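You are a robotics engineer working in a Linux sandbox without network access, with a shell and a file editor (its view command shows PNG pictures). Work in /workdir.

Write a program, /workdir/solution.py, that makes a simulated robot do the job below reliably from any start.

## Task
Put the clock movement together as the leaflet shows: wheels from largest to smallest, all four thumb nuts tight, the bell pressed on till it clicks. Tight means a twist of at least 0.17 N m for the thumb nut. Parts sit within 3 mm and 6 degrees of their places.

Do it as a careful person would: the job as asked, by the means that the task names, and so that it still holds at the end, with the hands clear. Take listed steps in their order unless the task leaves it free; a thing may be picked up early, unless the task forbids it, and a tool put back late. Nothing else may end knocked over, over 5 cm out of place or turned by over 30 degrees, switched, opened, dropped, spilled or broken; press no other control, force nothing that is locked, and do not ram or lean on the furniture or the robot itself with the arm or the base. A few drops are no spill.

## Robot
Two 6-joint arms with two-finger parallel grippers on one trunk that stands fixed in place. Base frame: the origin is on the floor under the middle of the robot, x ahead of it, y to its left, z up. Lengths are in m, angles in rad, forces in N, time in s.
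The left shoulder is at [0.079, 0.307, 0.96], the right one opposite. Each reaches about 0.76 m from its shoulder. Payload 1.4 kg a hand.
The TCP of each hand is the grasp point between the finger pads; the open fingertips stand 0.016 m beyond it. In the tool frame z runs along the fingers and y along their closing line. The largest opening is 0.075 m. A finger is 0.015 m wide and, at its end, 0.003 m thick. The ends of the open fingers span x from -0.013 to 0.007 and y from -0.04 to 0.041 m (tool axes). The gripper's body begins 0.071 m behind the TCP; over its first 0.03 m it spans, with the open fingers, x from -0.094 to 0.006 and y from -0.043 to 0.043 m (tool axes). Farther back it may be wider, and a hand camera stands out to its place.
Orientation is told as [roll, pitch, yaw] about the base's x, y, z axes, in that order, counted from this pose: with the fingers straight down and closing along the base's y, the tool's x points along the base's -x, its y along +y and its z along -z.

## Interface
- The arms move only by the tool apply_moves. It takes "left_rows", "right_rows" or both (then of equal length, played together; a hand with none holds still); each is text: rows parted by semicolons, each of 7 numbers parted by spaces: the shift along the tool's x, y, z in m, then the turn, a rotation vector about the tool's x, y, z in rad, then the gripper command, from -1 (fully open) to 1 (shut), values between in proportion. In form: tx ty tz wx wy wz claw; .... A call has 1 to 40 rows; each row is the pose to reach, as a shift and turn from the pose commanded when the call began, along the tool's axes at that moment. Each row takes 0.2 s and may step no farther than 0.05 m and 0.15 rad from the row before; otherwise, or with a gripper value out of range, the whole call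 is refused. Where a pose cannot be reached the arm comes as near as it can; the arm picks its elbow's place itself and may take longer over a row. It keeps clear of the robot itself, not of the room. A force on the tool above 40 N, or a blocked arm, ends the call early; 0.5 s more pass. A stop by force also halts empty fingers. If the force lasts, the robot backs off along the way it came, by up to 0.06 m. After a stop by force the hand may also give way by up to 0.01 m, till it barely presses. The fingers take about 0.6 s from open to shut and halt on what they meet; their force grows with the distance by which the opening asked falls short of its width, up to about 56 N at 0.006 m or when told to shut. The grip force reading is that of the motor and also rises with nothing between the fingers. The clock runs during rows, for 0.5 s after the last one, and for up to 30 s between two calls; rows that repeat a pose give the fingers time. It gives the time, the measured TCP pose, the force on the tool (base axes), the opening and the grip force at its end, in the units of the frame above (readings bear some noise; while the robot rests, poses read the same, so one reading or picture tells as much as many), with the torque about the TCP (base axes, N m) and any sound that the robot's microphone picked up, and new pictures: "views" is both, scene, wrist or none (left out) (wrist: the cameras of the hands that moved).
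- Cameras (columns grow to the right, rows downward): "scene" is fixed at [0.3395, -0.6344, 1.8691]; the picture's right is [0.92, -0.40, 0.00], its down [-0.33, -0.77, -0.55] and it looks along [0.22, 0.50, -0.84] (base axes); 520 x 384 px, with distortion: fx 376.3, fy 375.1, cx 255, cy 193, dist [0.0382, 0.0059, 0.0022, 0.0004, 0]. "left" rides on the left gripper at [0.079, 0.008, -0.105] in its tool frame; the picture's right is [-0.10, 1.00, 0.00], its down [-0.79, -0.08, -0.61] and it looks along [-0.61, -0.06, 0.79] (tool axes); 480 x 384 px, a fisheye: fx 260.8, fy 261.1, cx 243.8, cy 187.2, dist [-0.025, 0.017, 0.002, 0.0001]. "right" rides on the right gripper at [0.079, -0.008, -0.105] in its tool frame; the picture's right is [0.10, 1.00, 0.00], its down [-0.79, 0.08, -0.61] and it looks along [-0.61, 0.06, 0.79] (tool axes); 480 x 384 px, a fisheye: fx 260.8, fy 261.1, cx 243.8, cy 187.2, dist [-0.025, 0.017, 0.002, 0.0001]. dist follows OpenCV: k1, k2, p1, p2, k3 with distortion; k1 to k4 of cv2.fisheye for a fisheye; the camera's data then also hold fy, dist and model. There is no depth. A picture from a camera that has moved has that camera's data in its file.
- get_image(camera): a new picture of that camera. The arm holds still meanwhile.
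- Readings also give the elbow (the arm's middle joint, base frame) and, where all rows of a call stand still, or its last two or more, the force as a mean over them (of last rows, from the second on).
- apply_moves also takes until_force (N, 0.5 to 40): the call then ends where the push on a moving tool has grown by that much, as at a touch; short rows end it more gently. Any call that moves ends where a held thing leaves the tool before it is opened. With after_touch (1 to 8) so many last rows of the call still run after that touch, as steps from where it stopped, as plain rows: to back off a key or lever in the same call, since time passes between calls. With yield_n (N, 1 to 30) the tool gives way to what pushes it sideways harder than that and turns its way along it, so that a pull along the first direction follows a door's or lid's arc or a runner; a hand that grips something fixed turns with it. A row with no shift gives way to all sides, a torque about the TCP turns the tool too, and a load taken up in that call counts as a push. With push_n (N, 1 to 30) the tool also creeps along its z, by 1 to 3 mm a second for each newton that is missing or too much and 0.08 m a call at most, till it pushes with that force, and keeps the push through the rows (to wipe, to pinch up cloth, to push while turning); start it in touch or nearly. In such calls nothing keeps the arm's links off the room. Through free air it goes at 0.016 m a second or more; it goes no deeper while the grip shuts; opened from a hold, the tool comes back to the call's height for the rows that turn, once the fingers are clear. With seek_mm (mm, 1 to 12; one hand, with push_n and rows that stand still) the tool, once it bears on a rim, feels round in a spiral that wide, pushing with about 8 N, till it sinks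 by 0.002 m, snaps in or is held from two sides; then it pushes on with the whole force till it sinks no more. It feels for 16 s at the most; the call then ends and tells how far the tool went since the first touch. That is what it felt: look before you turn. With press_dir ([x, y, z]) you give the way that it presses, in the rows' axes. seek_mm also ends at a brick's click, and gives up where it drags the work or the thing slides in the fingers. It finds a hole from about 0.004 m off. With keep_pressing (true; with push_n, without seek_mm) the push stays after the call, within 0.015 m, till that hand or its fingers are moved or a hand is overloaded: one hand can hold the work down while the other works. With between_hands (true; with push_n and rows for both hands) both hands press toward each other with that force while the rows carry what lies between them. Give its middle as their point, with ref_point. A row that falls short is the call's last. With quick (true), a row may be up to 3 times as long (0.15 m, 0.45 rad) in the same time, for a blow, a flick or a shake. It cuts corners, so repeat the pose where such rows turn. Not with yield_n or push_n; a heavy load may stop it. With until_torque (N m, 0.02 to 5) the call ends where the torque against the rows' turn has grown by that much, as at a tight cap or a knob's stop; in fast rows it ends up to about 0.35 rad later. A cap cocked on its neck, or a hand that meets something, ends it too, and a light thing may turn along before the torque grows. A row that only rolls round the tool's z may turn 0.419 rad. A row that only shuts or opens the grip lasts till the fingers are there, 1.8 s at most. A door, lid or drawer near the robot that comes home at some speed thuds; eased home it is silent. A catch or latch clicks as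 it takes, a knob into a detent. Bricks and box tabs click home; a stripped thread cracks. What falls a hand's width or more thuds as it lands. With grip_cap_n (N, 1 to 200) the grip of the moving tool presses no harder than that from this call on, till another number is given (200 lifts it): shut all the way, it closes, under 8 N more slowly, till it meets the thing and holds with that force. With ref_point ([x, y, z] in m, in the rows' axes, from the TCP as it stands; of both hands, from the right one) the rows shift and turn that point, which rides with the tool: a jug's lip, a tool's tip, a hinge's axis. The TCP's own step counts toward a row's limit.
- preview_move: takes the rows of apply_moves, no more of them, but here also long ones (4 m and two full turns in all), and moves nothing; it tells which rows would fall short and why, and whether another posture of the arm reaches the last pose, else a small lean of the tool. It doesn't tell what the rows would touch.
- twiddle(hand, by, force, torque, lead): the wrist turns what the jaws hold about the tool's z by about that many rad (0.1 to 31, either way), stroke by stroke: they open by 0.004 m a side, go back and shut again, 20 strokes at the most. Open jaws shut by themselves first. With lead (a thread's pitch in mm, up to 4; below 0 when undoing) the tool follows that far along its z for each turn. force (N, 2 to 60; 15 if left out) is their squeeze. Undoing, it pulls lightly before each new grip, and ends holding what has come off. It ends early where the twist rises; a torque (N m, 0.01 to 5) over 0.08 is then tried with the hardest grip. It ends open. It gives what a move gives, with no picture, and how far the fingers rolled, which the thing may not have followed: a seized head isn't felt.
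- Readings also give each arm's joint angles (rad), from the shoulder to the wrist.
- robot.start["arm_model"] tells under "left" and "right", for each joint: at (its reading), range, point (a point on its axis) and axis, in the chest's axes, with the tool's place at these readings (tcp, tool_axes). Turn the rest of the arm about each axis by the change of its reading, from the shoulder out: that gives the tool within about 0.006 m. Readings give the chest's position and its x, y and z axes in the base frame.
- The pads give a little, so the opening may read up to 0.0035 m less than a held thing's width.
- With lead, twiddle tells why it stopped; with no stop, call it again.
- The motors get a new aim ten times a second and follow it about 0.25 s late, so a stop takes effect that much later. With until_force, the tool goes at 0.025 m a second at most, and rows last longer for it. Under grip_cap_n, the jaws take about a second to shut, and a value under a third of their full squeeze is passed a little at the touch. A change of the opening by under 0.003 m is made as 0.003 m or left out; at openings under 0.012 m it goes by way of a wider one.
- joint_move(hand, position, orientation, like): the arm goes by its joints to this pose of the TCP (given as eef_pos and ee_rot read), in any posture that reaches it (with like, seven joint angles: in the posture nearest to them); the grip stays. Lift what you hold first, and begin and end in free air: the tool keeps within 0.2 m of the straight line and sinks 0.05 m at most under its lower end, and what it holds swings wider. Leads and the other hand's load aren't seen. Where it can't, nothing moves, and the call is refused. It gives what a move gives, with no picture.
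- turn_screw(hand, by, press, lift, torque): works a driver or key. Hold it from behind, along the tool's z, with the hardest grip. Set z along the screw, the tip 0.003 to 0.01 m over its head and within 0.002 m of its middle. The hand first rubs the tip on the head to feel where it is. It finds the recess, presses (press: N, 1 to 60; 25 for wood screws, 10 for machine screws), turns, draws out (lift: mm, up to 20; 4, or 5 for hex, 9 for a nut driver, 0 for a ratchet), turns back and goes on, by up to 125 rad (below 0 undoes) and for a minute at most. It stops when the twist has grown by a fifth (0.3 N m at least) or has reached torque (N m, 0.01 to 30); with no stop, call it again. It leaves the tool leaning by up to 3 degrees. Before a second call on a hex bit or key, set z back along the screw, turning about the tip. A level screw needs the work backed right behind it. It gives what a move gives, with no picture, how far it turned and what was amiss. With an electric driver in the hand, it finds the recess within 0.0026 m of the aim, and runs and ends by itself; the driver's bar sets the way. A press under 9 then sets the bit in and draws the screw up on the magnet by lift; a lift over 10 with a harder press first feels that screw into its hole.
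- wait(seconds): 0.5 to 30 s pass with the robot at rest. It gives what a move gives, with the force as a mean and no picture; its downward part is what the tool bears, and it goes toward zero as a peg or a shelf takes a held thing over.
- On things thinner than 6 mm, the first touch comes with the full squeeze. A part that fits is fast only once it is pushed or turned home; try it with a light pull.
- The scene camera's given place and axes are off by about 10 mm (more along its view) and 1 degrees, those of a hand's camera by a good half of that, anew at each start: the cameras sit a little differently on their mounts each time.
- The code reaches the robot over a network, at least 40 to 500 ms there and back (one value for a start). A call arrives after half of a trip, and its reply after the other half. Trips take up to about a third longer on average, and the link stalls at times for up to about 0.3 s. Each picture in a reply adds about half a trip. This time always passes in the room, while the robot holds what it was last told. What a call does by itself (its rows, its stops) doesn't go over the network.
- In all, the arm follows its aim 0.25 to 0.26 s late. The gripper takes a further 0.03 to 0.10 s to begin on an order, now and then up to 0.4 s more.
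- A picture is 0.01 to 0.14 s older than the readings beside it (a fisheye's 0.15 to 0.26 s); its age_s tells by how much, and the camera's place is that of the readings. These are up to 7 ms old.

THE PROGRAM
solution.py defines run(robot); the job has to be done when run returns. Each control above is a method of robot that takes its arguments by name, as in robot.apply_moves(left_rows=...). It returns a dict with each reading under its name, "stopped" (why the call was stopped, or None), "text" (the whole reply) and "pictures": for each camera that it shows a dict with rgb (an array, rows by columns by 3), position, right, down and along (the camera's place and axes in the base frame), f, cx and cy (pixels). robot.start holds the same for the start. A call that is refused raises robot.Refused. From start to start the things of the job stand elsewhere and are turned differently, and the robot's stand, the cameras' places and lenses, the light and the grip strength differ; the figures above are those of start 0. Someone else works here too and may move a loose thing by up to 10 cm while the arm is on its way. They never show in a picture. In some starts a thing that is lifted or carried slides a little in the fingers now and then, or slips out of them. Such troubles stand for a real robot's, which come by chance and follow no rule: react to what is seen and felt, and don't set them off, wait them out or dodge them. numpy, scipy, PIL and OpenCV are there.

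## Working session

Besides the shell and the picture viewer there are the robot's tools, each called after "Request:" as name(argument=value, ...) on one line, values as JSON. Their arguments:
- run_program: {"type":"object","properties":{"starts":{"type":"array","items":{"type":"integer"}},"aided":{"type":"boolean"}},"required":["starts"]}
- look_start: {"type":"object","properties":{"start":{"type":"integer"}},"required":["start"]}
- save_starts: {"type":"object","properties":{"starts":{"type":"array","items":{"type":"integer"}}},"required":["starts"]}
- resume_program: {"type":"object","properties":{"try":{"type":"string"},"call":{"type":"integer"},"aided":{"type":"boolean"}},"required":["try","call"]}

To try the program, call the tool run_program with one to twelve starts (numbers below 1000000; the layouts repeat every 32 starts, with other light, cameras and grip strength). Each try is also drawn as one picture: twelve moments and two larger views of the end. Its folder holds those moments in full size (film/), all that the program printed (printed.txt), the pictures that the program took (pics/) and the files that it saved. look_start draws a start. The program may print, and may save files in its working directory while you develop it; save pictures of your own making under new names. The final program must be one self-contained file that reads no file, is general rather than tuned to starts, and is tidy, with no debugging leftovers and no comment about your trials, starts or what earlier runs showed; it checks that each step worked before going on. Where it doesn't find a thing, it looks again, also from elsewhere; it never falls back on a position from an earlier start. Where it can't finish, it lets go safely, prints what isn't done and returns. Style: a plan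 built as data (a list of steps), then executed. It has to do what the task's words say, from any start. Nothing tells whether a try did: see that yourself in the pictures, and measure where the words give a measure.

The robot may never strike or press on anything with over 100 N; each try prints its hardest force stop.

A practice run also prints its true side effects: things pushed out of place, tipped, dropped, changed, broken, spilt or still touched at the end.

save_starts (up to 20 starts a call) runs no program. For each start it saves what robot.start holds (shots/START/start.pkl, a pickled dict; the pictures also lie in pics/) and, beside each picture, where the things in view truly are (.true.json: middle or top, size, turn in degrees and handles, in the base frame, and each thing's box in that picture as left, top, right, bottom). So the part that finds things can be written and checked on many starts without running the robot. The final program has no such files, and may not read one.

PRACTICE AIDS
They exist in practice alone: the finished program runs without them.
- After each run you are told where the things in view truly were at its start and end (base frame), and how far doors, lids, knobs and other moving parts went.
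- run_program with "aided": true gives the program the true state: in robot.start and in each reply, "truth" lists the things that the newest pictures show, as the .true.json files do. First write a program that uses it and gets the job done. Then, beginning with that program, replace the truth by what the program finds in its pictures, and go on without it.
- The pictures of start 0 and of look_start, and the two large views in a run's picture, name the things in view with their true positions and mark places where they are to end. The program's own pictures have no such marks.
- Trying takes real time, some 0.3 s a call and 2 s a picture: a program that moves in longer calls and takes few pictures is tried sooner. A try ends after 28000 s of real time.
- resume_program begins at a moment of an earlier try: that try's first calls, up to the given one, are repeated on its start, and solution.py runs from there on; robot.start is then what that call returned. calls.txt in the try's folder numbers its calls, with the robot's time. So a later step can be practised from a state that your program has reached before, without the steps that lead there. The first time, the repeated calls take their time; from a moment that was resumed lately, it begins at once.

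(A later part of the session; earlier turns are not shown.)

```bash
cd /workdir; sed -n 208,270p src/20_shapes.py; cat src/40_belief.py src/45_sight.py
```

```text
def label(y, z):
    """A drawer's label, on the plane x = 0."""
    edge, stand = oblong(10, 15, 0, PALE)[0], np.array([[0, 0, 1], [0, 1, 0], [1, 0, 0]])
    return Edge(edge.points @ stand + [0, y, z], edge.along @ stand, edge.inward @ stand, PALE)


def sheet(z):
    """The outlines of the front plate and of its two windows. The glint on their bevels shifts them in a picture."""
    windows = [edge for x in (-32.3, 32.3) for edge in oblong(24.7, 28.2, z - 0.5, MIRROR, (x, 0), True, 2.2, 0.8)]
    return oblong(72.5, 51.4, z - 0.5, MIRROR, drop=2.2, slack=0.8) + windows


def stacked(shape, x, y, z):
    return [Solid(part.radius, part.low + z, part.high + z, (part.at[0] + x, part.at[1] + y), part.depth) for part in shape.solids]


FOOT = ring(6.4, 1.6, DARK, facing=1)
BACK_PLATE = Shape(
    oblong(72.3, 51.5, PLATE_TOP, BRASS)
    + [edge for at in STUDS for edge in rod(3.2, 75, 84, GREY, at, 1.5) + ring(3.05, 74.2, GREY, at, 0.7, facing=1)
       + ring(2.6, 87.3, GREY, at, 0.7, facing=-1) + rod(2.5, PLATE_TOP + 2, 72, ANY, at, 0.2)]
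    + [edge for at in PINS for edge in ball(2.05, 65.1, GREY, at, 1.2)],
    [Solid(82, 0, 24, depth=60), Solid(71.8, 0, PLATE_TOP - 0.3, depth=51)]
    + [Solid(2.2, 0, STUD_TOP, at) for at in STUDS] + [Solid(1.2, 0, PIN_TOP - 2, at) for at in PINS], False)
FRONT_PLATE = Shape(
    sheet(FRONT_SHEET) + [edge for at in STUDS for edge in ring(2.9, FRONT_SHEET, DARK, at)]
    + rod(POST_RADIUS, FRONT_SHEET + 2, POST_TOP - 1, ANY, weight=0.4) + ball(2.5, 31.9, GREY),
    [Solid(71.5, 0, FRONT_SHEET - 0.3, (0, y), 11) for y in (-39.7, 39.7)]
    + [Solid(6.5, 0, FRONT_SHEET - 0.3, (x, 0), 28) for x in (-65, 0, 65)]
    + [Solid(POST_RADIUS - 0.5, 0, POST_TOP), Solid(1.8, 0, POST_PIN_TOP - 3)], False)
TRAY = Shape(oblong(123.1, 54.7, BAIZE, GREEN), [Solid(130, 0, BAIZE - 0.3, depth=62)], False, 0.6)
REST = Shape([edge for x in (-35, 35) for edge in oblong(5, 56, REST_HEIGHT, PALE, (x, 0), drop=REST_HEIGHT)],
             [Solid(4.5, 0, REST_HEIGHT - 0.3, (x, 0), 56) for x in (-35, 35)] + [Solid(30, 0, 5, depth=6)], False)
CHEST = Shape([label(y, z) for y in np.arange(-2, 3) * Drawers.PITCH for z in (95, 209)], [Drawers()], False,
              share=0.12, range_=1.0)
WHEELS = [wheel(25.4, 4.6, BRASS, ring(21.7, 17.2, BRASS), [Solid(21.2, 0, 16.9)]),
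          wheel(23, 20.1, BRASS, ring(15.6, 20.1, BRASS, hollow=True)),
          wheel(18.3, 23.1, BRASS, ring(12, 23.1, BRASS, hollow=True) + FOOT),
          wheel(13.2, 27.4, ANY, ring(13.2, 27.4, GREY, weight=0.3) + ring(8.7, 27.4, ANY, hollow=True, weight=0.5) + FOOT)]
PILLAR = Shape(ring(7.8, 42.3, BLUE, facing=-1) + ring(3.25, 41, DARK) + ring(7.6, 0.5, DARK, facing=1)
               + rod(5.7, 10, 14, DARK) + rod(6.6, 19, 23, DARK) + rod(5.7, 28, 32, DARK),
               [Solid(5.3, 0, 40.5), Solid(7.2, 0, 3), Solid(7.2, 38, 40.5)])
NUT = Shape(ring(11.85, NUT_HEIGHT, GREY, facing=-1) + ring(11.85, 12.3, GREY, weight=0.7, facing=1)
            + ring(2.6, NUT_HEIGHT, DARK, weight=2.5), [Solid(NUT_RADIUS - 0.5, 0, NUT_HEIGHT - 0.2)], needs=0.42, range_=0.42)
BELL = Shape(ring(21.8, 0.7, COPPER) + ring(7.5, 25.4, ANY, weight=0.5), [Solid(21, 1, 4), Solid(17, 0, 10), Solid(6, 0, BELL_HEIGHT - 3.5)],
             range_=0.42)
MOVEMENT = Shape(
    oblong(72.3, 51.5, PLATE_TOP, BRASS) + sheet(FRONT_TOP) + ball(2.5, FRONT_SEAT + 31.9, GREY)
    + [edge for at in PINS for edge in ring(HUB_RADIUS, PLATE_TOP + WHEEL_HEIGHT - 0.3, GREY, at)]
    + [edge for at in STUDS for edge in rod(3.2, 78, 85, GREY, at, 1.5) + ring(2.6, 87.3, GREY, at, 0.7, facing=-1)
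       + rod(5.7, 41, 45, BLUE, at) + rod(6.6, 50, 54, BLUE, at) + ring(7.6, 31.5, BLUE, at, facing=1)],
    BACK_PLATE.solids + stacked(FRONT_PLATE, 0, 0, FRONT_SEAT) + [Solid(5.2, PLATE_TOP, FRONT_SEAT, at) for at in STUDS]
    + [solid for shape, at in zip(WHEELS, PINS) for solid in stacked(shape, *at, PLATE_TOP)], False, 0.42)
TURNED = {WHEELS[0]: Turned([(25.2, 1.6, 4.6), (21.7, 4.6, 17.2), (HUB_RADIUS, 17.2, WHEEL_HEIGHT)], (120,)),
          WHEELS[1]: Turned([(22.6, 17.1, 20.1), (6.4, 0, 17.1), (HUB_RADIUS, 20.1, WHEEL_HEIGHT)], (46, 128)),
          WHEELS[2]: Turned([(18, 20.1, 23.1), (6.4, 0, 20.1), (HUB_RADIUS, 23.1, WHEEL_HEIGHT)], (61, 123)),
          WHEELS[3]: Turned([(13.2, 24.4, 27.4), (6.4, 0, 24.4), (HUB_RADIUS, 27.4, WHEEL_HEIGHT)], (74, 116)),
          PILLAR: Turned([(6.1, 6, 36), (7.8, 0, 3), (7.8, 39, PILLAR_HEIGHT)], (90,), 3.2,
                         ring(7.5, 0.3, ANY) + ring(7.5, 41.7, ANY) + rod(7.7, 0, 3, BLUE) + rod(5.8, 5, 17, BLUE)
                         + rod(6.6, 18, 24, BLUE) + rod(5.8, 25, 37, BLUE) + rod(7.7, 39, PILLAR_HEIGHT, BLUE)),
          NUT: Turned([(12.3, 4.5, NUT_HEIGHT), (6.5, 0, 4.5)], (90, 180), 2.6),
          BELL: Turned([(21.6, 0.3, 6), (7, 15, 27)], (125, 180), 0)}
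# ---------------------------------------------------------------- what is known, and how well

class Unknown:
    """A pose, or six joint offsets, that the filter estimates."""

    def __init__(self, value, slot):
        self.value, self.slot = value, slot

    def moved(self, start, step):
        self.value = start + step if start.ndim == 1 else nudged(start, step)


class Filter:
    def __init__(self):
        self.unknowns, self.covariance = [], np.zeros((0, 0))

    def add(self, value, sigma):
        size = len(self.covariance)
        self.unknowns.append(Unknown(value, slice(size, size + 6)))
        self.covariance = np.pad(self.covariance, (0, 6))
        self.loosen(self.unknowns[-1], sigma)
        return self.unknowns[-1]

    def loosen(self, unknown, sigma):
        self.covariance[unknown.slot, unknown.slot] += np.diag(sigma ** 2) if sigma.ndim == 1 else sigma

    def reset(self, unknown, value, sigma):
        unknown.value = value
        self.covariance[unknown.slot] = self.covariance[:, unknown.slot] = 0
        self.loosen(unknown, sigma)

    def state(self):
        return [unknown.value for unknown in self.unknowns], self.covariance.copy()

    def restore(self, state):
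        self.covariance = state[1].copy()
        for unknown, value in zip(self.unknowns, state[0]):
            unknown.value = value

    def linearise(self, predict, unknowns):
        expected, slopes = predict(), np.zeros((6, len(self.covariance)))
        for unknown in unknowns:
            value = unknown.value
            for k, step in enumerate(np.eye(6) * 1e-5):
                unknown.moved(value, step)
                slopes[:, unknown.slot.start + k] = step_between(expected, predict()) / 1e-5
            unknown.value = value
        return expected, slopes

    def expect(self, predict, unknowns):
        expected, slopes = self.linearise(predict, unknowns)
        return expected, slopes @ self.covariance @ slopes.T

    def absorb(self, predict, unknowns, fit):
        starts, change = [unknown.value for unknown in self.unknowns], np.zeros(len(self.covariance))
        for _ in range(3):
            expected, slopes = self.linearise(predict, unknowns)
            shared = self.covariance @ slopes.T
            gain = shared @ np.linalg.inv(np.eye(6) + fit.information @ slopes @ shared)
            before, change = change, gain @ (fit.pull + fit.information @ (step_between(expected, fit.pose) + slopes @ change))
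            for unknown, start in zip(self.unknowns, starts):
                unknown.moved(start, change[unknown.slot])
            if abs(change - before).max() < 0.005:
                break
        self.covariance -= gain @ fit.information @ shared.T
        self.covariance = (self.covariance + self.covariance.T) / 2


class Thing:
    """A part; its place is counted from what bears it: another thing, an arm, or (None) the base frame."""

    def __init__(self, belief, name, shape, pinch=0.0, width=0.0):
        """The fingertips take it at the height pinch, where it has that width."""
        self.belief, self.name, self.shape, self.standing = belief, name, shape, shape
        self.standing_pinch, self.standing_width = pinch * MM, width * MM
        self.local, self.bearer, self.found = belief.add(np.eye(4), np.zeros(6)), None, False
        self.screwed, self.dropped, self.pins = 0.0, False, {}

    def put(self, bearer, local, sigma):
        self.bearer, self.found = bearer, True
        self.belief.reset(self.local, local, sigma)

    def lose(self):
        self.put(None, upright(*self.place[:2], BENCH), np.zeros(6))
        self.shape, self.found, self.dropped = self.standing, False, True

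    @property
    def fallen(self):
        return isinstance(self.shape, Fallen)

    @property
    def pinch(self):
        return max(self.shape.spot, 7.5 * MM) if self.fallen else self.standing_pinch

    @property
    def width(self):
        return self.shape.width if self.fallen else self.standing_width

    def doubt(self, flat, height, lean, yaw):
        return spread(min(flat, 0.05) if self.fast else flat, height, lean, 0.01 if self.shape.round else yaw)

    @property
    def fast(self):
        """Whether it has been screwed on so far that it can't leave its stud."""
        return self.screwed > 1.5

    @property
    def known(self):
        return self.found and (self.bearer.known if isinstance(self.bearer, Thing) else True)

    @property
    def pose(self):
        return self.bearer.pose @ self.local.value if self.bearer else self.local.value

    @property
    def place(self):
        return self.pose[:3, 3]

    @property
    def unknowns(self):
        return [self.local] + (self.bearer.unknowns if self.bearer else [])


class Limb:
    """Where a tool and its camera truly are, given the joint readings."""
    PLAY = spread(0.9, 0.9, 0.25, 0.25)

    def __init__(self, belief, side, reply):
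        self.belief, self.side = belief, side
        self.offsets = belief.add(np.zeros(6), np.array([0.7, 1.2, 1.4, 2.3, 1.8, 2.5]) * DEG)
        self.play = belief.add(np.eye(4), self.PLAY)
        self.read(reply)
        data = reply['pictures'][side]
        left, _, right = np.linalg.svd(np.array([data['right'], data['down'], data['along']]).T)
        self.mount = belief.add(inverse(tool_pose(side, self.joints)) @ pose(data['position'], left @ right), spread(4, 9, 0.5, 0.5))

    def read(self, reply):
        axes = Rotation.from_euler('xyz', reply[self.side + '_ee_rot']).as_matrix() @ DOWN
        self.joints = joints_for(self.side, pose(reply[self.side + '_eef_pos'], axes))[0]
        self.reply, self.opening = reply, reply[self.side + '_opening']

    @property
    def pose(self):
        return tool_pose(self.side, self.joints + self.offsets.value) @ self.play.value

    @property
    def unknowns(self):
        return [self.offsets, self.play]

    @property
    def camera(self):
        return self.pose @ self.mount.value

    def fit_mount(self, data):
        """Finds the camera's place on the hand from the outline of the fingers."""
        question = (lambda: inverse(self.mount.value), [self.mount])
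        fit = Picture(data).fit(fingers(self.opening), *self.belief.expect(*question))
        if fit.score > 0.55:
            self.belief.absorb(*question, fit)
        return fit.score > 0.55

    def picture(self, data):
        """A new picture, with the hand blanked out."""
        picture, to_camera = Picture(data), inverse(self.mount.value)
        for side in (1, -1):
            for part in FINGER_PARTS:
                picture.cover(carried(to_camera, (part * MM + [0, self.opening / 2, 0]) * [1, side, 1]))
        picture.blind[295:] = 1
        return picture

    def question(self, thing):
        """The thing's pose in this camera, and the unknowns on which it depends."""
        return lambda: inverse(self.camera) @ thing.pose, list(dict.fromkeys([self.mount, *self.unknowns, *thing.unknowns]))


class Look:
    """One picture of one hand, used to update what is known."""

    def __init__(self, limb, things):
        self.limb, self.belief, self.things, self.joints = limb, limb.belief, things, limb.joints
        self.picture = limb.picture(limb.reply['pictures'][limb.side])
        self.fits, self.later = {}, None
        self.belief.loosen(limb.offsets, np.full(6, 0.03 * DEG))
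        self.belief.reset(limb.play, np.eye(4), limb.PLAY)

    def __enter__(self):
        """Takes the limb back to where it was for this picture; the joints' play is found anew with each."""
        self.later, self.limb.joints = self.limb.joints, self.joints
        self.belief.reset(self.limb.play, np.eye(4), self.limb.PLAY)
        return self

    def __exit__(self, *_):
        self.limb.joints = self.later
        self.belief.reset(self.limb.play, np.eye(4), self.limb.PLAY)

    def screens(self, thing):
        """The other things that may stand between the camera and this one."""
        camera, far = self.limb.camera, self.distance(thing)
        return [(other.shape, inverse(camera) @ other.pose) for other in self.things
                if other is not thing and other.known and self.distance(other) < far + 0.1
                and np.linalg.norm(other.place - thing.place) < 0.25]

    def distance(self, thing):
        return np.linalg.norm(thing.place - self.limb.camera[:3, 3])

    def shown(self, thing):
        """The share of the thing's edges that the picture should show."""
        if not thing.known or self.distance(thing) > thing.shape.range:
            return 0
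        at = inverse(self.limb.camera) @ thing.pose
        return self.picture.trace(thing.shape, at, self.screens(thing))[-1].sum() / thing.shape.weight.sum() * (at[2, 3] > 0.02)

    def try_fit(self, thing, doubt=None):
        expected, covariance = self.belief.expect(*self.limb.question(thing))
        if doubt is not None:
            covariance = covariance + (np.diag(doubt ** 2) if doubt.ndim == 1 else doubt)
        fit = self.picture.fit(thing.shape, expected, covariance, self.screens(thing))
        vague = math.sqrt(covariance[0, 0] + covariance[1, 1]) > 4 * MM
        fit.good = fit.score > thing.shape.needs + 0.07 * vague and fit.shown > thing.shape.share * (1 + vague)
        return fit

    def see(self, thing, doubt=None):
        """Finds the thing where it is expected or, failing that, within the doubt; tells whether it did."""
        self.fits.pop(thing, None)
        if self.shown(thing) < thing.shape.share:
            return False
        fit = self.try_fit(thing)
        if doubt is not None and fit.score < thing.shape.needs + 0.15:
            other = self.try_fit(thing, np.hypot(doubt, spread(2, 3, 1.5, 1) * (not thing.shape.small)))
            if other.good and other.score > fit.score + 0.06:
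                fit = other
                self.belief.loosen(thing.local, doubt)
                if not thing.shape.small:
                    self.belief.loosen(self.limb.offsets, np.full(6, 0.5 * DEG))
        self.fits[thing] = fit
        if fit.good:
            self.belief.absorb(*self.limb.question(thing), fit)
        return fit.good

    def see_held(self, thing, anew):
        """Finds how the thing sits in the fingers: anew, or where it has plainly slid along their pads or swung between them."""
        closing = thing.local.value[1, :3]
        slide = np.diag(thing.doubt(0.3, 2, 0.3, 2) ** 2)
        for way in np.r_[np.cross(closing, UP) * 0.7 * MM, 0, 0, 0], np.r_[np.cross(UP * thing.pinch, closing), closing] * 3 * DEG:
            slide = slide + np.outer(way, way)
        self.fits[thing], other = self.try_fit(thing), self.try_fit(thing, slide)
        if other.score > 0.35 and (anew or other.score > self.fits[thing].score + 0.1):
            self.fits[thing] = other
            self.belief.loosen(thing.local, slide / 4 if anew else slide)
            self.belief.absorb(*self.limb.question(thing), other)

    def unexplained(self):
        """A copy in which the known small things and the bars of the large ones are hidden."""
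        look = copy(self)
        look.picture = copy(self.picture)
        look.picture.blind = self.picture.blind.copy()
        with look:
            for thing in self.things:
                if thing.known and look.distance(thing) < 0.45:
                    for points in BARS.get(thing.shape, [thing.shape.points * [1.2, 1.2, 1]] * thing.shape.small):
                        look.picture.cover(carried(inverse(self.limb.camera) @ thing.pose, points))
        return look

    def saw(self, thing):
        return thing in self.fits and self.fits[thing].good
```

```bash
cd /workdir; cat src/50_arm.py src/55_find.py src/60_bench.py
```

```text
# ---------------------------------------------------------------- moving an arm

PINCH = np.array([-1.5, 0, 11.5]) * MM


def pinching(place, heading, tilt):
    """The tool pose that has the spot between the fingertips at this place."""
    return hand_pose(place, heading, tilt) @ pose(-PINCH)


def between(a, b, part):
    turn = Rotation.from_matrix(b[:3, :3] @ a[:3, :3].T).as_rotvec()
    return pose(a[:3, 3] + (b[:3, 3] - a[:3, 3]) * part, spin(turn * part) @ a[:3, :3])


def straight(a, b, stride=0.02):
    step = step_between(a, b)
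    count = max(1, math.ceil(np.linalg.norm(step[:3]) / stride), math.ceil(np.linalg.norm(step[3:]) / 0.13))
    return [between(a, b, (k + 1) / count) for k in range(count)]


class Arm(Limb):
    """Moves are lists of joint angles as the robot reads them; tool poses are true ones."""
    TREMOR = np.array([11, 25, -25, 20, 20, 20]) / 1000
    WRIST_TREMOR = np.array([0, 0, 0, 17, 19, 17]) / 1000
    STIFFNESS = np.array([75, 78, 70, 10.5, 9, 4.5])

    def __init__(self, robot, belief, side):
        super().__init__(belief, side, robot.start)
        self.robot, self.claw, self.held, self.parked, self.synced = robot, -1.0, None, False, False
        self.aim, self.sag, self.sag_gain = self.joints, np.zeros(6), 1.0
        self.studied, self.sounds = False, []

    @property
    def force(self):
        return np.array(self.reply[self.side + '_contact_force'])

    @property
    def twist(self):
        """How hard the held thing resists a clockwise turn about the upright through the pinch."""
        lever = -self.pose[:3, :3] @ PINCH
        return self.reply[self.side + '_ft_torque'][2] + np.cross(lever, self.force)[2]

    @property
    def heading(self):
        return math.atan2(-self.pose[0, 1], self.pose[1, 1])

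    @property
    def pinch(self):
        return carried(self.pose, PINCH)

    @property
    def aimed(self):
        """Where the present aim would take the tool in free air."""
        return self.pose_at(self.aim - self.sag)

    def distance_to(self, place):
        return np.linalg.norm((place - SHOULDER[self.side])[:2])

    def heading_to(self, place):
        return math.atan2(place[1] - SHOULDER[self.side][1], place[0] - SHOULDER[self.side][0])

    def pose_at(self, joints):
        return tool_pose(self.side, joints + self.offsets.value) @ self.play.value

    def joints_at(self, tool):
        return joints_for(self.side, tool @ inverse(self.play.value))[0] - self.offsets.value

    def aim_at(self, tool):
        return self.joints_at(tool) + self.sag

    def room(self, tool):
        """By how much the pose is within reach, in rad of the joint that is nearest to its end."""
        joints, spare = joints_for(self.side, tool)
        read = joints - self.offsets.value
        return min((read - JOINT_LOW).min(), (JOINT_HIGH - read).min(), read[2] - 0.58, spare * 30)

    def set_opening(self, opening):
        self.claw = float(np.clip(1 - opening / 0.0375, -1, 1))

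    def send(self, aims, look=False, **options):
        """Plays the aims in as many calls as it takes; tells whether they ran to their end."""
        aims = [aim.clip(JOINT_LOW, JOINT_HIGH) for aim in aims]
        while aims:
            part, aims, start = aims[:40], aims[40:], tool_pose(self.side, self.aim)
            steps = [step_between(start, tool_pose(self.side, aim)) for aim in part]
            rows = ';'.join(' '.join(f'{value:.6f}' for value in (*step, self.claw)) for step in steps)
            views = 'wrist' if look and not aims else 'none'
            self.read(self.robot.apply_moves(**{self.side + '_rows': rows}, views=views, **options))
            self.aim, self.parked = part[-1], False
            self.sounds.append(str(self.reply.get('heard') or ''))
            if self.reply['stopped']:
                self.aim, self.sag_gain, self.synced = self.joints + self.sag, 1.0, False
                return False
        return True

    def move(self, aims, look=False, **options):
        if not self.send(aims, look, **options):
            raise Trouble(f'the {self.side} arm was stopped ({self.reply["stopped"]})')

    def pause(self, rows, look=False):
        self.move([self.aim] * rows, look)

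    def sync(self):
        """In free air: after a stop the robot's own aim is unknown, and a move by the joints sets it anew."""
        tool = tool_pose(self.side, self.joints + self.sag)
        self.aim, self.sag_gain = self.joints + self.sag, 1.0
        self.read(self.robot.joint_move(hand=self.side, position=list(tool[:3, 3]), like=self.reply[self.side + '_joint angles'],
                                        orientation=list(Rotation.from_matrix(tool[:3, :3] @ DOWN).as_euler('xyz'))))
        self.synced = True

    def sweep(self, start, end, stride=0.035):
        count = 1
        while True:
            aims = [start + (end - start) * k / count for k in range(count + 1)]
            tools = [tool_pose(self.side, aim) for aim in aims]
            steps = np.array([step_between(a, b) for a, b in zip(tools, tools[1:])])
            excess = max(np.linalg.norm(steps[:, :3], axis=1).max() / stride, np.linalg.norm(steps[:, 3:], axis=1).max() / 0.12)
            if excess <= 1:
                return aims[1:]
            count = max(count + 1, int(count * excess))

    def through(self, tools, stride=0.035):
        """Aims that lead from the present one through these poses."""
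        aims = [self.aim]
        for tool in tools:
            aims += self.sweep(aims[-1], self.aim_at(tool), stride)
        return aims[1:]

    def line(self, tool, stride=0.02):
        return self.through(straight(self.aimed, tool, stride))

    def raised(self, tool, height):
        """The pose lifted to a height; drawn toward the shoulder as far as the reach asks, and swung out as the wrist asks."""
        tool = shifted(tool, UP * max(0, height - tool[2, 3]))
        inward = unit((SHOULDER[self.side] - tool[:3, 3]) * [1, 1, 0])
        for _ in range(80):
            _, _, elbow, pitch, _, _ = self.joints_at(tool)
            if pitch > JOINT_HIGH[3] - 0.08:
                tool = pose(tool[:3, 3], spin(np.cross(UP, inward) * 0.02) @ tool[:3, :3])
            elif elbow < 0.66:
                tool = shifted(tool, inward * 0.003)
            else:
                break
        return tool

    def lift(self, by, look=False):
        self.sag_gain = 1.0
        self.move(self.line(self.raised(self.pose, self.pose[2, 3] + by), 0.008), look)

    @staticmethod
    def tremor(aim, size, count=8):
        """A fading tremor frees the joints from their friction, so that they come to rest on their aim."""
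        return [aim + size * (1 - k / count) * (-1) ** k for k in range(count + 1)]

    def settle(self, aims, look=True):
        self.move(aims + self.tremor(aims[-1], self.TREMOR), look)
        if abs(self.aim - self.joints).max() > 0.13:
            self.synced = False
            raise Trouble(f'the {self.side} arm does not follow its aim')
        self.sag = self.sag + self.sag_gain * (self.aim - self.joints - self.sag)
        self.sag_gain = max(0.35, self.sag_gain / 2)

    def trim(self, change):
        """Turns joints by a little; a tremor frees those of the wrist, and friction holds the others that are not to turn."""
        aim = np.r_[self.aim[:3], (self.joints + self.sag)[3:]] + change
        self.move(self.tremor(aim, self.WRIST_TREMOR, 6))

    def nod(self, angle, look=False):
        """Lowers the tool by the shoulder alone: on that arc the other joints' friction cannot lead it astray."""
        aims = self.sweep(self.aim, self.aim + [0, angle, 0, 0, 0, 0], 0.003)
        self.move(aims + aims[-1:] * 2, look)

    @property
    def levers(self):
        """How each joint moves the fingertips."""
        return np.array([(carried(self.pose_at(self.joints + step), PINCH) - self.pinch) / 1e-4 for step in np.eye(6) * 1e-4])

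    def creep(self, place):
        """Takes the fingertips the last millimetres: by the wrist, and by the shoulder step by step against its friction."""
        for _ in range(6):
            if np.linalg.norm(place - self.pinch) < 0.9 * MM:
                break
            shoulder, pitch, sway = np.linalg.solve(self.levers[[1, 3, 4]].T, place - self.pinch).clip(-0.03, 0.03)
            self.trim(np.array([0, shoulder, 0, pitch, sway, 0]))
        self.pause(1, True)

    def bias(self, force):
        """How far the soft joints' aims have to lie off for the fingertips to push with this force."""
        return self.levers @ force / self.STIFFNESS

    def relax(self):
        self.move(self.sweep(self.aim, self.joints + self.sag, 0.01))

    def shut(self, look=False):
        self.claw = 1.0
        self.pause(5, look)

    def open(self, opening):
        self.set_opening(opening)
        self.pause(3)


# ---------------------------------------------------------------- finding the things

class Finder:
    """The things on the bench, and how they are found in pictures."""

    def __init__(self):
        self.belief, self.things = Filter(), []
        self.chest, self.tray, self.rest = self.add('chest', CHEST), self.add('board', TRAY), self.add('plate rest', REST)
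        self.plate, self.front = self.add('back plate', BACK_PLATE), self.add('front plate', FRONT_PLATE, 14, 13)
        names = 'spring barrel', 'large wheel', 'middle wheel', 'small wheel'
        self.wheels = [self.add(*wheel, 2 * HUB_RADIUS) for wheel in zip(names, WHEELS, (25.5, 28, 31, 35))]
        self.pillars = [self.add('pillar', PILLAR, 31, 16) for _ in STUDS]
        self.nuts = [self.add('thumb nut', NUT, 10.5, 2 * NUT_RADIUS) for _ in STUDS]
        self.bell = self.add('bell', BELL, 25, 14)
        for thing, at in zip(self.wheels + self.pillars, WHEEL_PEGS + PILLAR_PEGS):
            thing.pins[self.tray] = pose(np.array([*at, BAIZE]) * MM)
            thing.put(self.tray, thing.pins[self.tray], spread(1.2, 0.5, 0.3, 0.01))

    def add(self, *details):
        self.things.append(Thing(self.belief, *details))
        return self.things[-1]

    def evidence(self, thing, looks, most=3, trial=False):
        """Fits the thing in the pictures that show it best, and sums up by how much they speak for it.
        A trial leaves what is known as it is."""
        ranks, total = [], 0
        for look in looks:
            with look:
                shown = look.shown(thing)
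                ranks.append(shown / look.distance(thing) * (shown > 2 * thing.shape.share))
        for rank, look in sorted(zip(ranks, looks), key=lambda pair: -pair[0])[:most]:
            with look:
                if rank > 0 and trial:
                    total += look.try_fit(thing).score
                elif rank > 0 and (look.see(thing) or thing in look.fits):
                    fit = look.fits[thing]
                    total += min(fit.score - thing.shape.needs, fit.good)
            if total < -0.15:
                break
        return total

    def settle_on(self, thing, guesses, sigma, looks, least=0.12, shapes=None):
        """Of the guessed poses keeps the one that the pictures bear out best, if any. What the thing bears has a say."""
        nothing, results = (least, self.belief.state(), thing.shape), []
        for guess, thing.shape in zip(guesses, shapes or [thing.shape] * len(guesses)):
            thing.put(None, guess, sigma)
            total = self.evidence(thing, looks)
            if total > least:
                total += sum(max(0, self.evidence(other, looks, 1)) for other in self.things if other.bearer is thing)
            results.append((total, self.belief.state(), thing.shape))
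            self.belief.restore(nothing[1])
        best, state, thing.shape = max([nothing, *results], key=lambda result: result[0])
        self.belief.restore(state)
        thing.found = best > least
        return thing.found

    def could_stand(self, thing, at):
        """Whether the pose is before the chest and outside the other things."""
        if self.chest.known and not 0.01 < -carried(inverse(self.chest.pose), at[:3, 3])[0] < 0.4:
            return False
        body = np.array([at[:3, 3] + UP * z for z in (0.012, 0.02)])
        aside = (thing, self.chest, self.rest, self.front if thing is self.rest else None)
        return all(other.shape.distance(carried(inverse(other.pose), body)).min() > 0.008 for other in self.things
                   if other.known and other not in aside)

    def spots(self, thing, looks):
        """Poses on the bench at which something like the thing shows, the likeliest first."""
        found = []
        for look in looks:
            with look:
                camera = look.limb.camera
                middle = (camera[:3, 3] + unit(camera[:3, 2] * [1, 1, 0]) * 0.12) * [1, 1, 0] + UP * BENCH
                found += look.picture.scan(camera, thing.shape, middle, 0.24, 14 if thing.shape.round else 2)
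        spots = []
        for _, at in sorted(found, key=lambda pair: -pair[0]):
            if self.could_stand(thing, at) and all(np.linalg.norm(at[:3, 3] - other[:3, 3]) > 0.02 for other in spots):
                spots.append(at)
        return spots

    def find_chest(self, looks):
        guesses = [upright(x, y, BENCH) for x in np.arange(0.55, 0.87, 0.05) for y in (-0.15, -0.09, -0.03)]
        return self.settle_on(self.chest, guesses, spread(15, 1, 0.1, 1), looks)

    def find(self, thing, looks, anywhere=True):
        """Looks for a thing that stands on one of its pins, or anywhere on the bench."""
        thing.found, thing.shape = False, thing.standing if thing.fallen else thing.shape
        guesses = self.spots(thing, looks)[:8 if thing.shape.round else 4] if anywhere else []
        guesses += [bearer.pose @ local for bearer, local in thing.pins.items() if bearer.known]
        sigma = spread(4, 0.5, 0.3, 0.01) if thing.shape.round else spread(10, 0.5, 0.2, 4)
        if thing in (self.plate, self.tray):
            guesses += [guess @ upright(0, 0, 0, math.pi) for guess in guesses]
        if thing is self.front:
            guesses, sigma = [shifted(guess, UP * REST_HEIGHT * MM / 2) for guess in guesses], spread(10, 5, 3, 4)
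        return self.settle_on(thing, guesses, sigma, looks, 0.3 if thing is self.rest else 0.12)

    def ground(self, points):
        """These spots, raised onto the board or the plate that lies there."""
        level = np.full(points.shape[:-1], BENCH)
        for thing in self.tray, self.plate, self.front:
            if thing.known and thing.bearer is None:
                local = carried(inverse(thing.pose), points)
                for solid in (solid for solid in thing.shape.solids if solid.depth):
                    level = np.maximum(level, (thing.place[2] + solid.high * MM) * (solid.beside(local) < 0))
        return np.concatenate([points[..., :2], level[..., None]], -1)

    def oddities(self, thing, looks, count):
        """Spots at which something small shows; those near where the thing was come first."""
        xs, ys = np.arange(-0.35, -0.012, 0.002), np.arange(-0.52, 0.46, 0.002)
        grid = self.ground(np.dstack([*np.meshgrid(xs, ys, indexing='ij'), np.zeros((len(xs), len(ys)))]) + self.chest.place)
        total, views = 0, 0.5
        for look in looks:
            with look:
                knots, shown = look.picture.knots(look.limb.camera, grid + UP * 0.008)
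                total, views = total + np.sqrt(knots.clip(0)), views + shown
        worth, spots = (total / views / (1 + np.linalg.norm(grid - thing.place, axis=2) / 0.3)).astype(np.float32), []
        for _ in range(count):
            row, column = np.unravel_index(worth.argmax(), worth.shape)
            spots.append(grid[row, column])
            cv2.circle(worth, (int(column), int(row)), 10, 0, -1)
        return spots

    def find_fallen(self, thing, looks):
        """Looks for a round part in each of the ways in which it can have come to rest, its middle or an end on an oddity."""
        thing.found, was, turned, sigma, ranked = False, thing.pose, TURNED[thing.standing], spread(5, 1, 3, 9), []
        self.rest.found |= self.find(self.rest, looks)
        looks, shapes = [look.unexplained() for look in looks], [Fallen(turned, tilt * DEG) for tilt in (0, *turned.rests)]
        for spot in self.oddities(thing, looks, 10):
            for thing.shape in shapes:
                lies, xs, fits = math.sin(thing.shape.tilt) > 0.1, thing.shape.points[:, 0], []
                for x in np.linspace(xs.min() + 0.004, xs.max() - 0.004, 3) if lies and np.ptp(xs) > 0.02 else [xs.mean()]:
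                    for yaw in np.arange(0, 360, 30 if lies else 360) * DEG:
                        thing.put(None, upright(*spot, yaw) @ pose((-x, 0, 0)), sigma)
                        fits.append((self.evidence(thing, looks, 1, True), thing.shape, thing.pose))
                ranked += sorted(fits, key=lambda fit: -fit[0])[:3]
        _, shapes, guesses = zip(*sorted(ranked, key=lambda fit: -fit[0])[:16])
        thing.shape = thing.standing
        thing.put(None, was, sigma)
        if self.settle_on(thing, guesses, sigma, looks, 0.35 if len(looks) < 20 else 0.2, shapes) and thing.shape.tilt == 0:
            thing.shape = thing.standing
            thing.put(None, upright(*thing.place), thing.doubt(2, 0.7, 0.5, 1))
        return thing.found

    @staticmethod
    def compare(things, looks):
        for look in looks:
            with look:
                for thing in things:
                    look.see(thing)

    def take_stock(self, looks):
        """Gives up the places of the loose things that these pictures speak against, and looks for all that is missing."""
        large, small = [self.tray, self.front, self.plate, self.rest], [self.bell] + self.nuts + self.wheels + self.pillars
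        for group in (large, small):
            loose = [thing for thing in group if thing.bearer in (None, self.tray)]
            for thing in loose:
                if thing.known and thing is not self.rest and self.evidence(thing, looks) < 0:
                    thing.found = False
            for thing in loose:
                if not thing.found:
                    self.find(thing, looks)
            if group is large:
                self.compare([self.chest] + loose, looks)
        if not self.rest.found and self.front.known and self.front.bearer is None and self.front.place[2] > BENCH + 0.005:
            self.rest.put(None, upright(*self.front.place[:2], BENCH, math.pi / 2), spread(8, 0.1, 0.1, 8))


# ---------------------------------------------------------------- getting about over the bench, and looking

TRAVEL = 0.93
WIDE_OPEN = 0.075
SIDES = 0, 0.4, -0.4


class Bench(Finder):
    def __init__(self, robot):
        super().__init__()
        self.robot, self.missed = robot, []
        self.left, self.right = self.arms = [Arm(robot, self.belief, side) for side in SHOULDER]

    @staticmethod
    def arm_points(arm, tool, opening):
        """Points on the hand and on the motor that stands out from the wrist."""
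        joints = joints_for(arm.side, tool)[0]
        motor = carried(tool, -LINKS[5]) + spin(UP * joints[0]) @ spin((0, joints[1:4].sum(), 0)) @ [-0.036, 0, 0]
        return np.vstack([carried(tool, hand_points(round(opening, 3))), motor + [[0.045, 0, 0], [0.032, 0.032, 0], [0.032, -0.032, 0]]])

    def clearance(self, arm, tool, opening, but=()):
        """How far a hand in this pose keeps from the things, and (with some allowance) from the bench and the chest."""
        points = self.arm_points(arm, tool, opening)
        gaps = [points[:, 2].min() - BENCH + 0.003]
        for thing in self.things:
            if thing.known and thing not in but and not isinstance(thing.bearer, Arm):
                near = points[points[:, 2] < BENCH + 0.13] if thing is not self.chest else points
                if len(near):
                    gaps.append(thing.shape.distance(carried(inverse(thing.pose), near)).min() - 0.006 * (thing is self.chest))
        return min(gaps)

    def off_the_chest(self, arm, tool):
        """The pose, drawn back so far that the arm and its load pass the knobs."""
        points = self.arm_points(arm, tool, WIDE_OPEN)
        if arm.held:
            points = np.vstack([points, carried(tool @ arm.held.local.value, arm.held.shape.points)])
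        depth = Drawers().intrusion(carried(inverse(self.chest.pose), points)) + 0.02 if self.chest.known else 0
        return shifted(tool, [-max(0, depth), 0, 0])

    def route(self, arm, tool, height=TRAVEL):
        """Aims that go up to a height, across, and down to the pose; the other arm is sent out of the way first."""
        for other in self.arms:
            if other is not arm and not other.parked:
                self.park(other)
        return self.way(arm, tool, height)

    def way(self, arm, tool, height):
        first, last = (arm.joints_at(arm.raised(end, height)) for end in (arm.aimed, tool))
        across = [arm.raised(arm.pose_at(joints), height) for joints in [first] + arm.sweep(first, last, 0.03)]
        return arm.through([self.off_the_chest(arm, via) for via in across] + [tool], 0.04)

    def park(self, arm):
        side = np.sign(SHOULDER[arm.side][1])
        arm.move(self.way(arm, hand_pose((0.25, 0.45 * side, 0.98), 0.6 * side, 0.1), TRAVEL + 0.02))
        arm.parked = True

    def vantage(self, arm, spot, height, turn):
        """The most upright pose at this height from which the hand's camera has a clear view of the spot."""
        for tilt in np.arange(4, 46, 2) * DEG:
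            tool = hand_pose(UP * height, arm.heading_to(spot) + turn, tilt)
            camera = tool @ arm.mount.value
            sight = camera[:3, :3] @ [0, -0.25, 1]
            tool = shifted(tool, spot - camera[:3, 3] - sight * (spot[2] - camera[2, 3]) / sight[2])
            if arm.room(tool) > 0.08 and np.allclose(self.off_the_chest(arm, tool), tool):
                return tool
        return None

    def glance(self, arm):
        if arm.side not in arm.reply.get('pictures', {}):
            arm.reply['pictures'] = self.robot.get_image(camera=arm.side)['pictures']
        return Look(arm, self.things)

    def view(self, arm, spot, height=TRAVEL, turn=0.0):
        """Goes to look at the spot; gives the picture in a list, which is empty where there is no vantage."""
        tool = self.vantage(arm, spot, height, turn)
        if tool is None:
            return []
        if not arm.held:
            arm.set_opening(WIDE_OPEN)
        aims = self.route(arm, tool, min(height, TRAVEL))
        arm.move(aims + aims[-1:] * 2, True)
        return [self.glance(arm)]

    def calibrate(self):
        """Sets each arm's aim and finds its camera's place on the hand."""
        for arm in self.arms:
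            arm.sync()
            if not any(arm.fit_mount(self.robot.get_image(camera=arm.side)['pictures'][arm.side]) for _ in range(3)):
                print(f'The {arm.side} fingers are hard to make out; going by the given place of that camera.')

    def survey_chest(self):
        looks = []
        for heading in (0.25, 0.0, 0.5):
            for arm in self.arms:
                way = -heading * np.sign(SHOULDER[arm.side][1])
                place = SHOULDER[arm.side] + [0.25 * math.cos(way), 0.25 * math.sin(way), 0.02]
                aims = self.way(arm, hand_pose(place, way, 25 * DEG), TRAVEL)
                arm.move(aims + aims[-1:] * 2, True)
                looks.append(self.glance(arm))
            if self.find_chest(looks):
                return looks
        raise Trouble('the chest of drawers was not found')

    def sweep_views(self, turn):
        """Pictures of the whole bench, each taken by the nearer hand."""
        looks = []
        for k, across in enumerate(np.linspace(0.46, -0.42, 12)):
            depth = (0.1, 0.22)[(k + (turn != 0)) % 2]
            spot = self.chest.place + [-depth, across, 0]
            looks += self.view(self.left if spot[1] > 0 else self.right, spot, TRAVEL, turn)
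        return looks

    def survey(self):
        """Adds pictures of the whole bench, from one side after another, till all things are found."""
        self.calibrate()
        looks, wanted = self.survey_chest(), [thing for thing in self.things if thing is not self.rest]
        for turn in SIDES:
            looks += self.sweep_views(turn)
            self.take_stock(looks)
            if all(thing.known for thing in wanted):
                return
        raise Trouble('not found: ' + ', '.join(thing.name for thing in wanted if not thing.known))

    def locate(self, thing, looks):
        """Tells whether these pictures show where the thing is."""
        may_lie = thing.standing in TURNED
        if thing.bearer is self.plate and self.plate.known and not thing.fast and self.evidence(thing, looks) < 0:
            thing.lose()
        if may_lie and (thing.dropped or thing.fallen):
            thing.found = False
            self.compare([other for other in self.things if other is not self.chest and not isinstance(other.bearer, Arm)], looks)
            return self.find(thing, looks, False) or self.find_fallen(thing, looks) or self.find(thing, looks)
        self.take_stock(looks)
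        return thing.known or may_lie and thing.bearer is not self.plate and self.find_fallen(thing, looks)

    def look_for(self, thing):
        """Looks round about the place where the thing was and, if that fails, everywhere."""
        spot, looks = thing.place * [1, 1, 0] + UP * BENCH, []
        for arm in sorted(self.arms, key=lambda arm: arm.distance_to(spot) + 0.2 * bool(arm.held)):
            if not looks:
                for turn in SIDES:
                    looks += self.view(arm, spot + [0, 0.15 * turn, 0], TRAVEL, turn)
        for turn in SIDES:
            if looks and self.locate(thing, looks):
                return
            looks += self.sweep_views(turn)
        if not self.locate(thing, looks):
            raise Trouble(f'the {thing.name} was not found')
```

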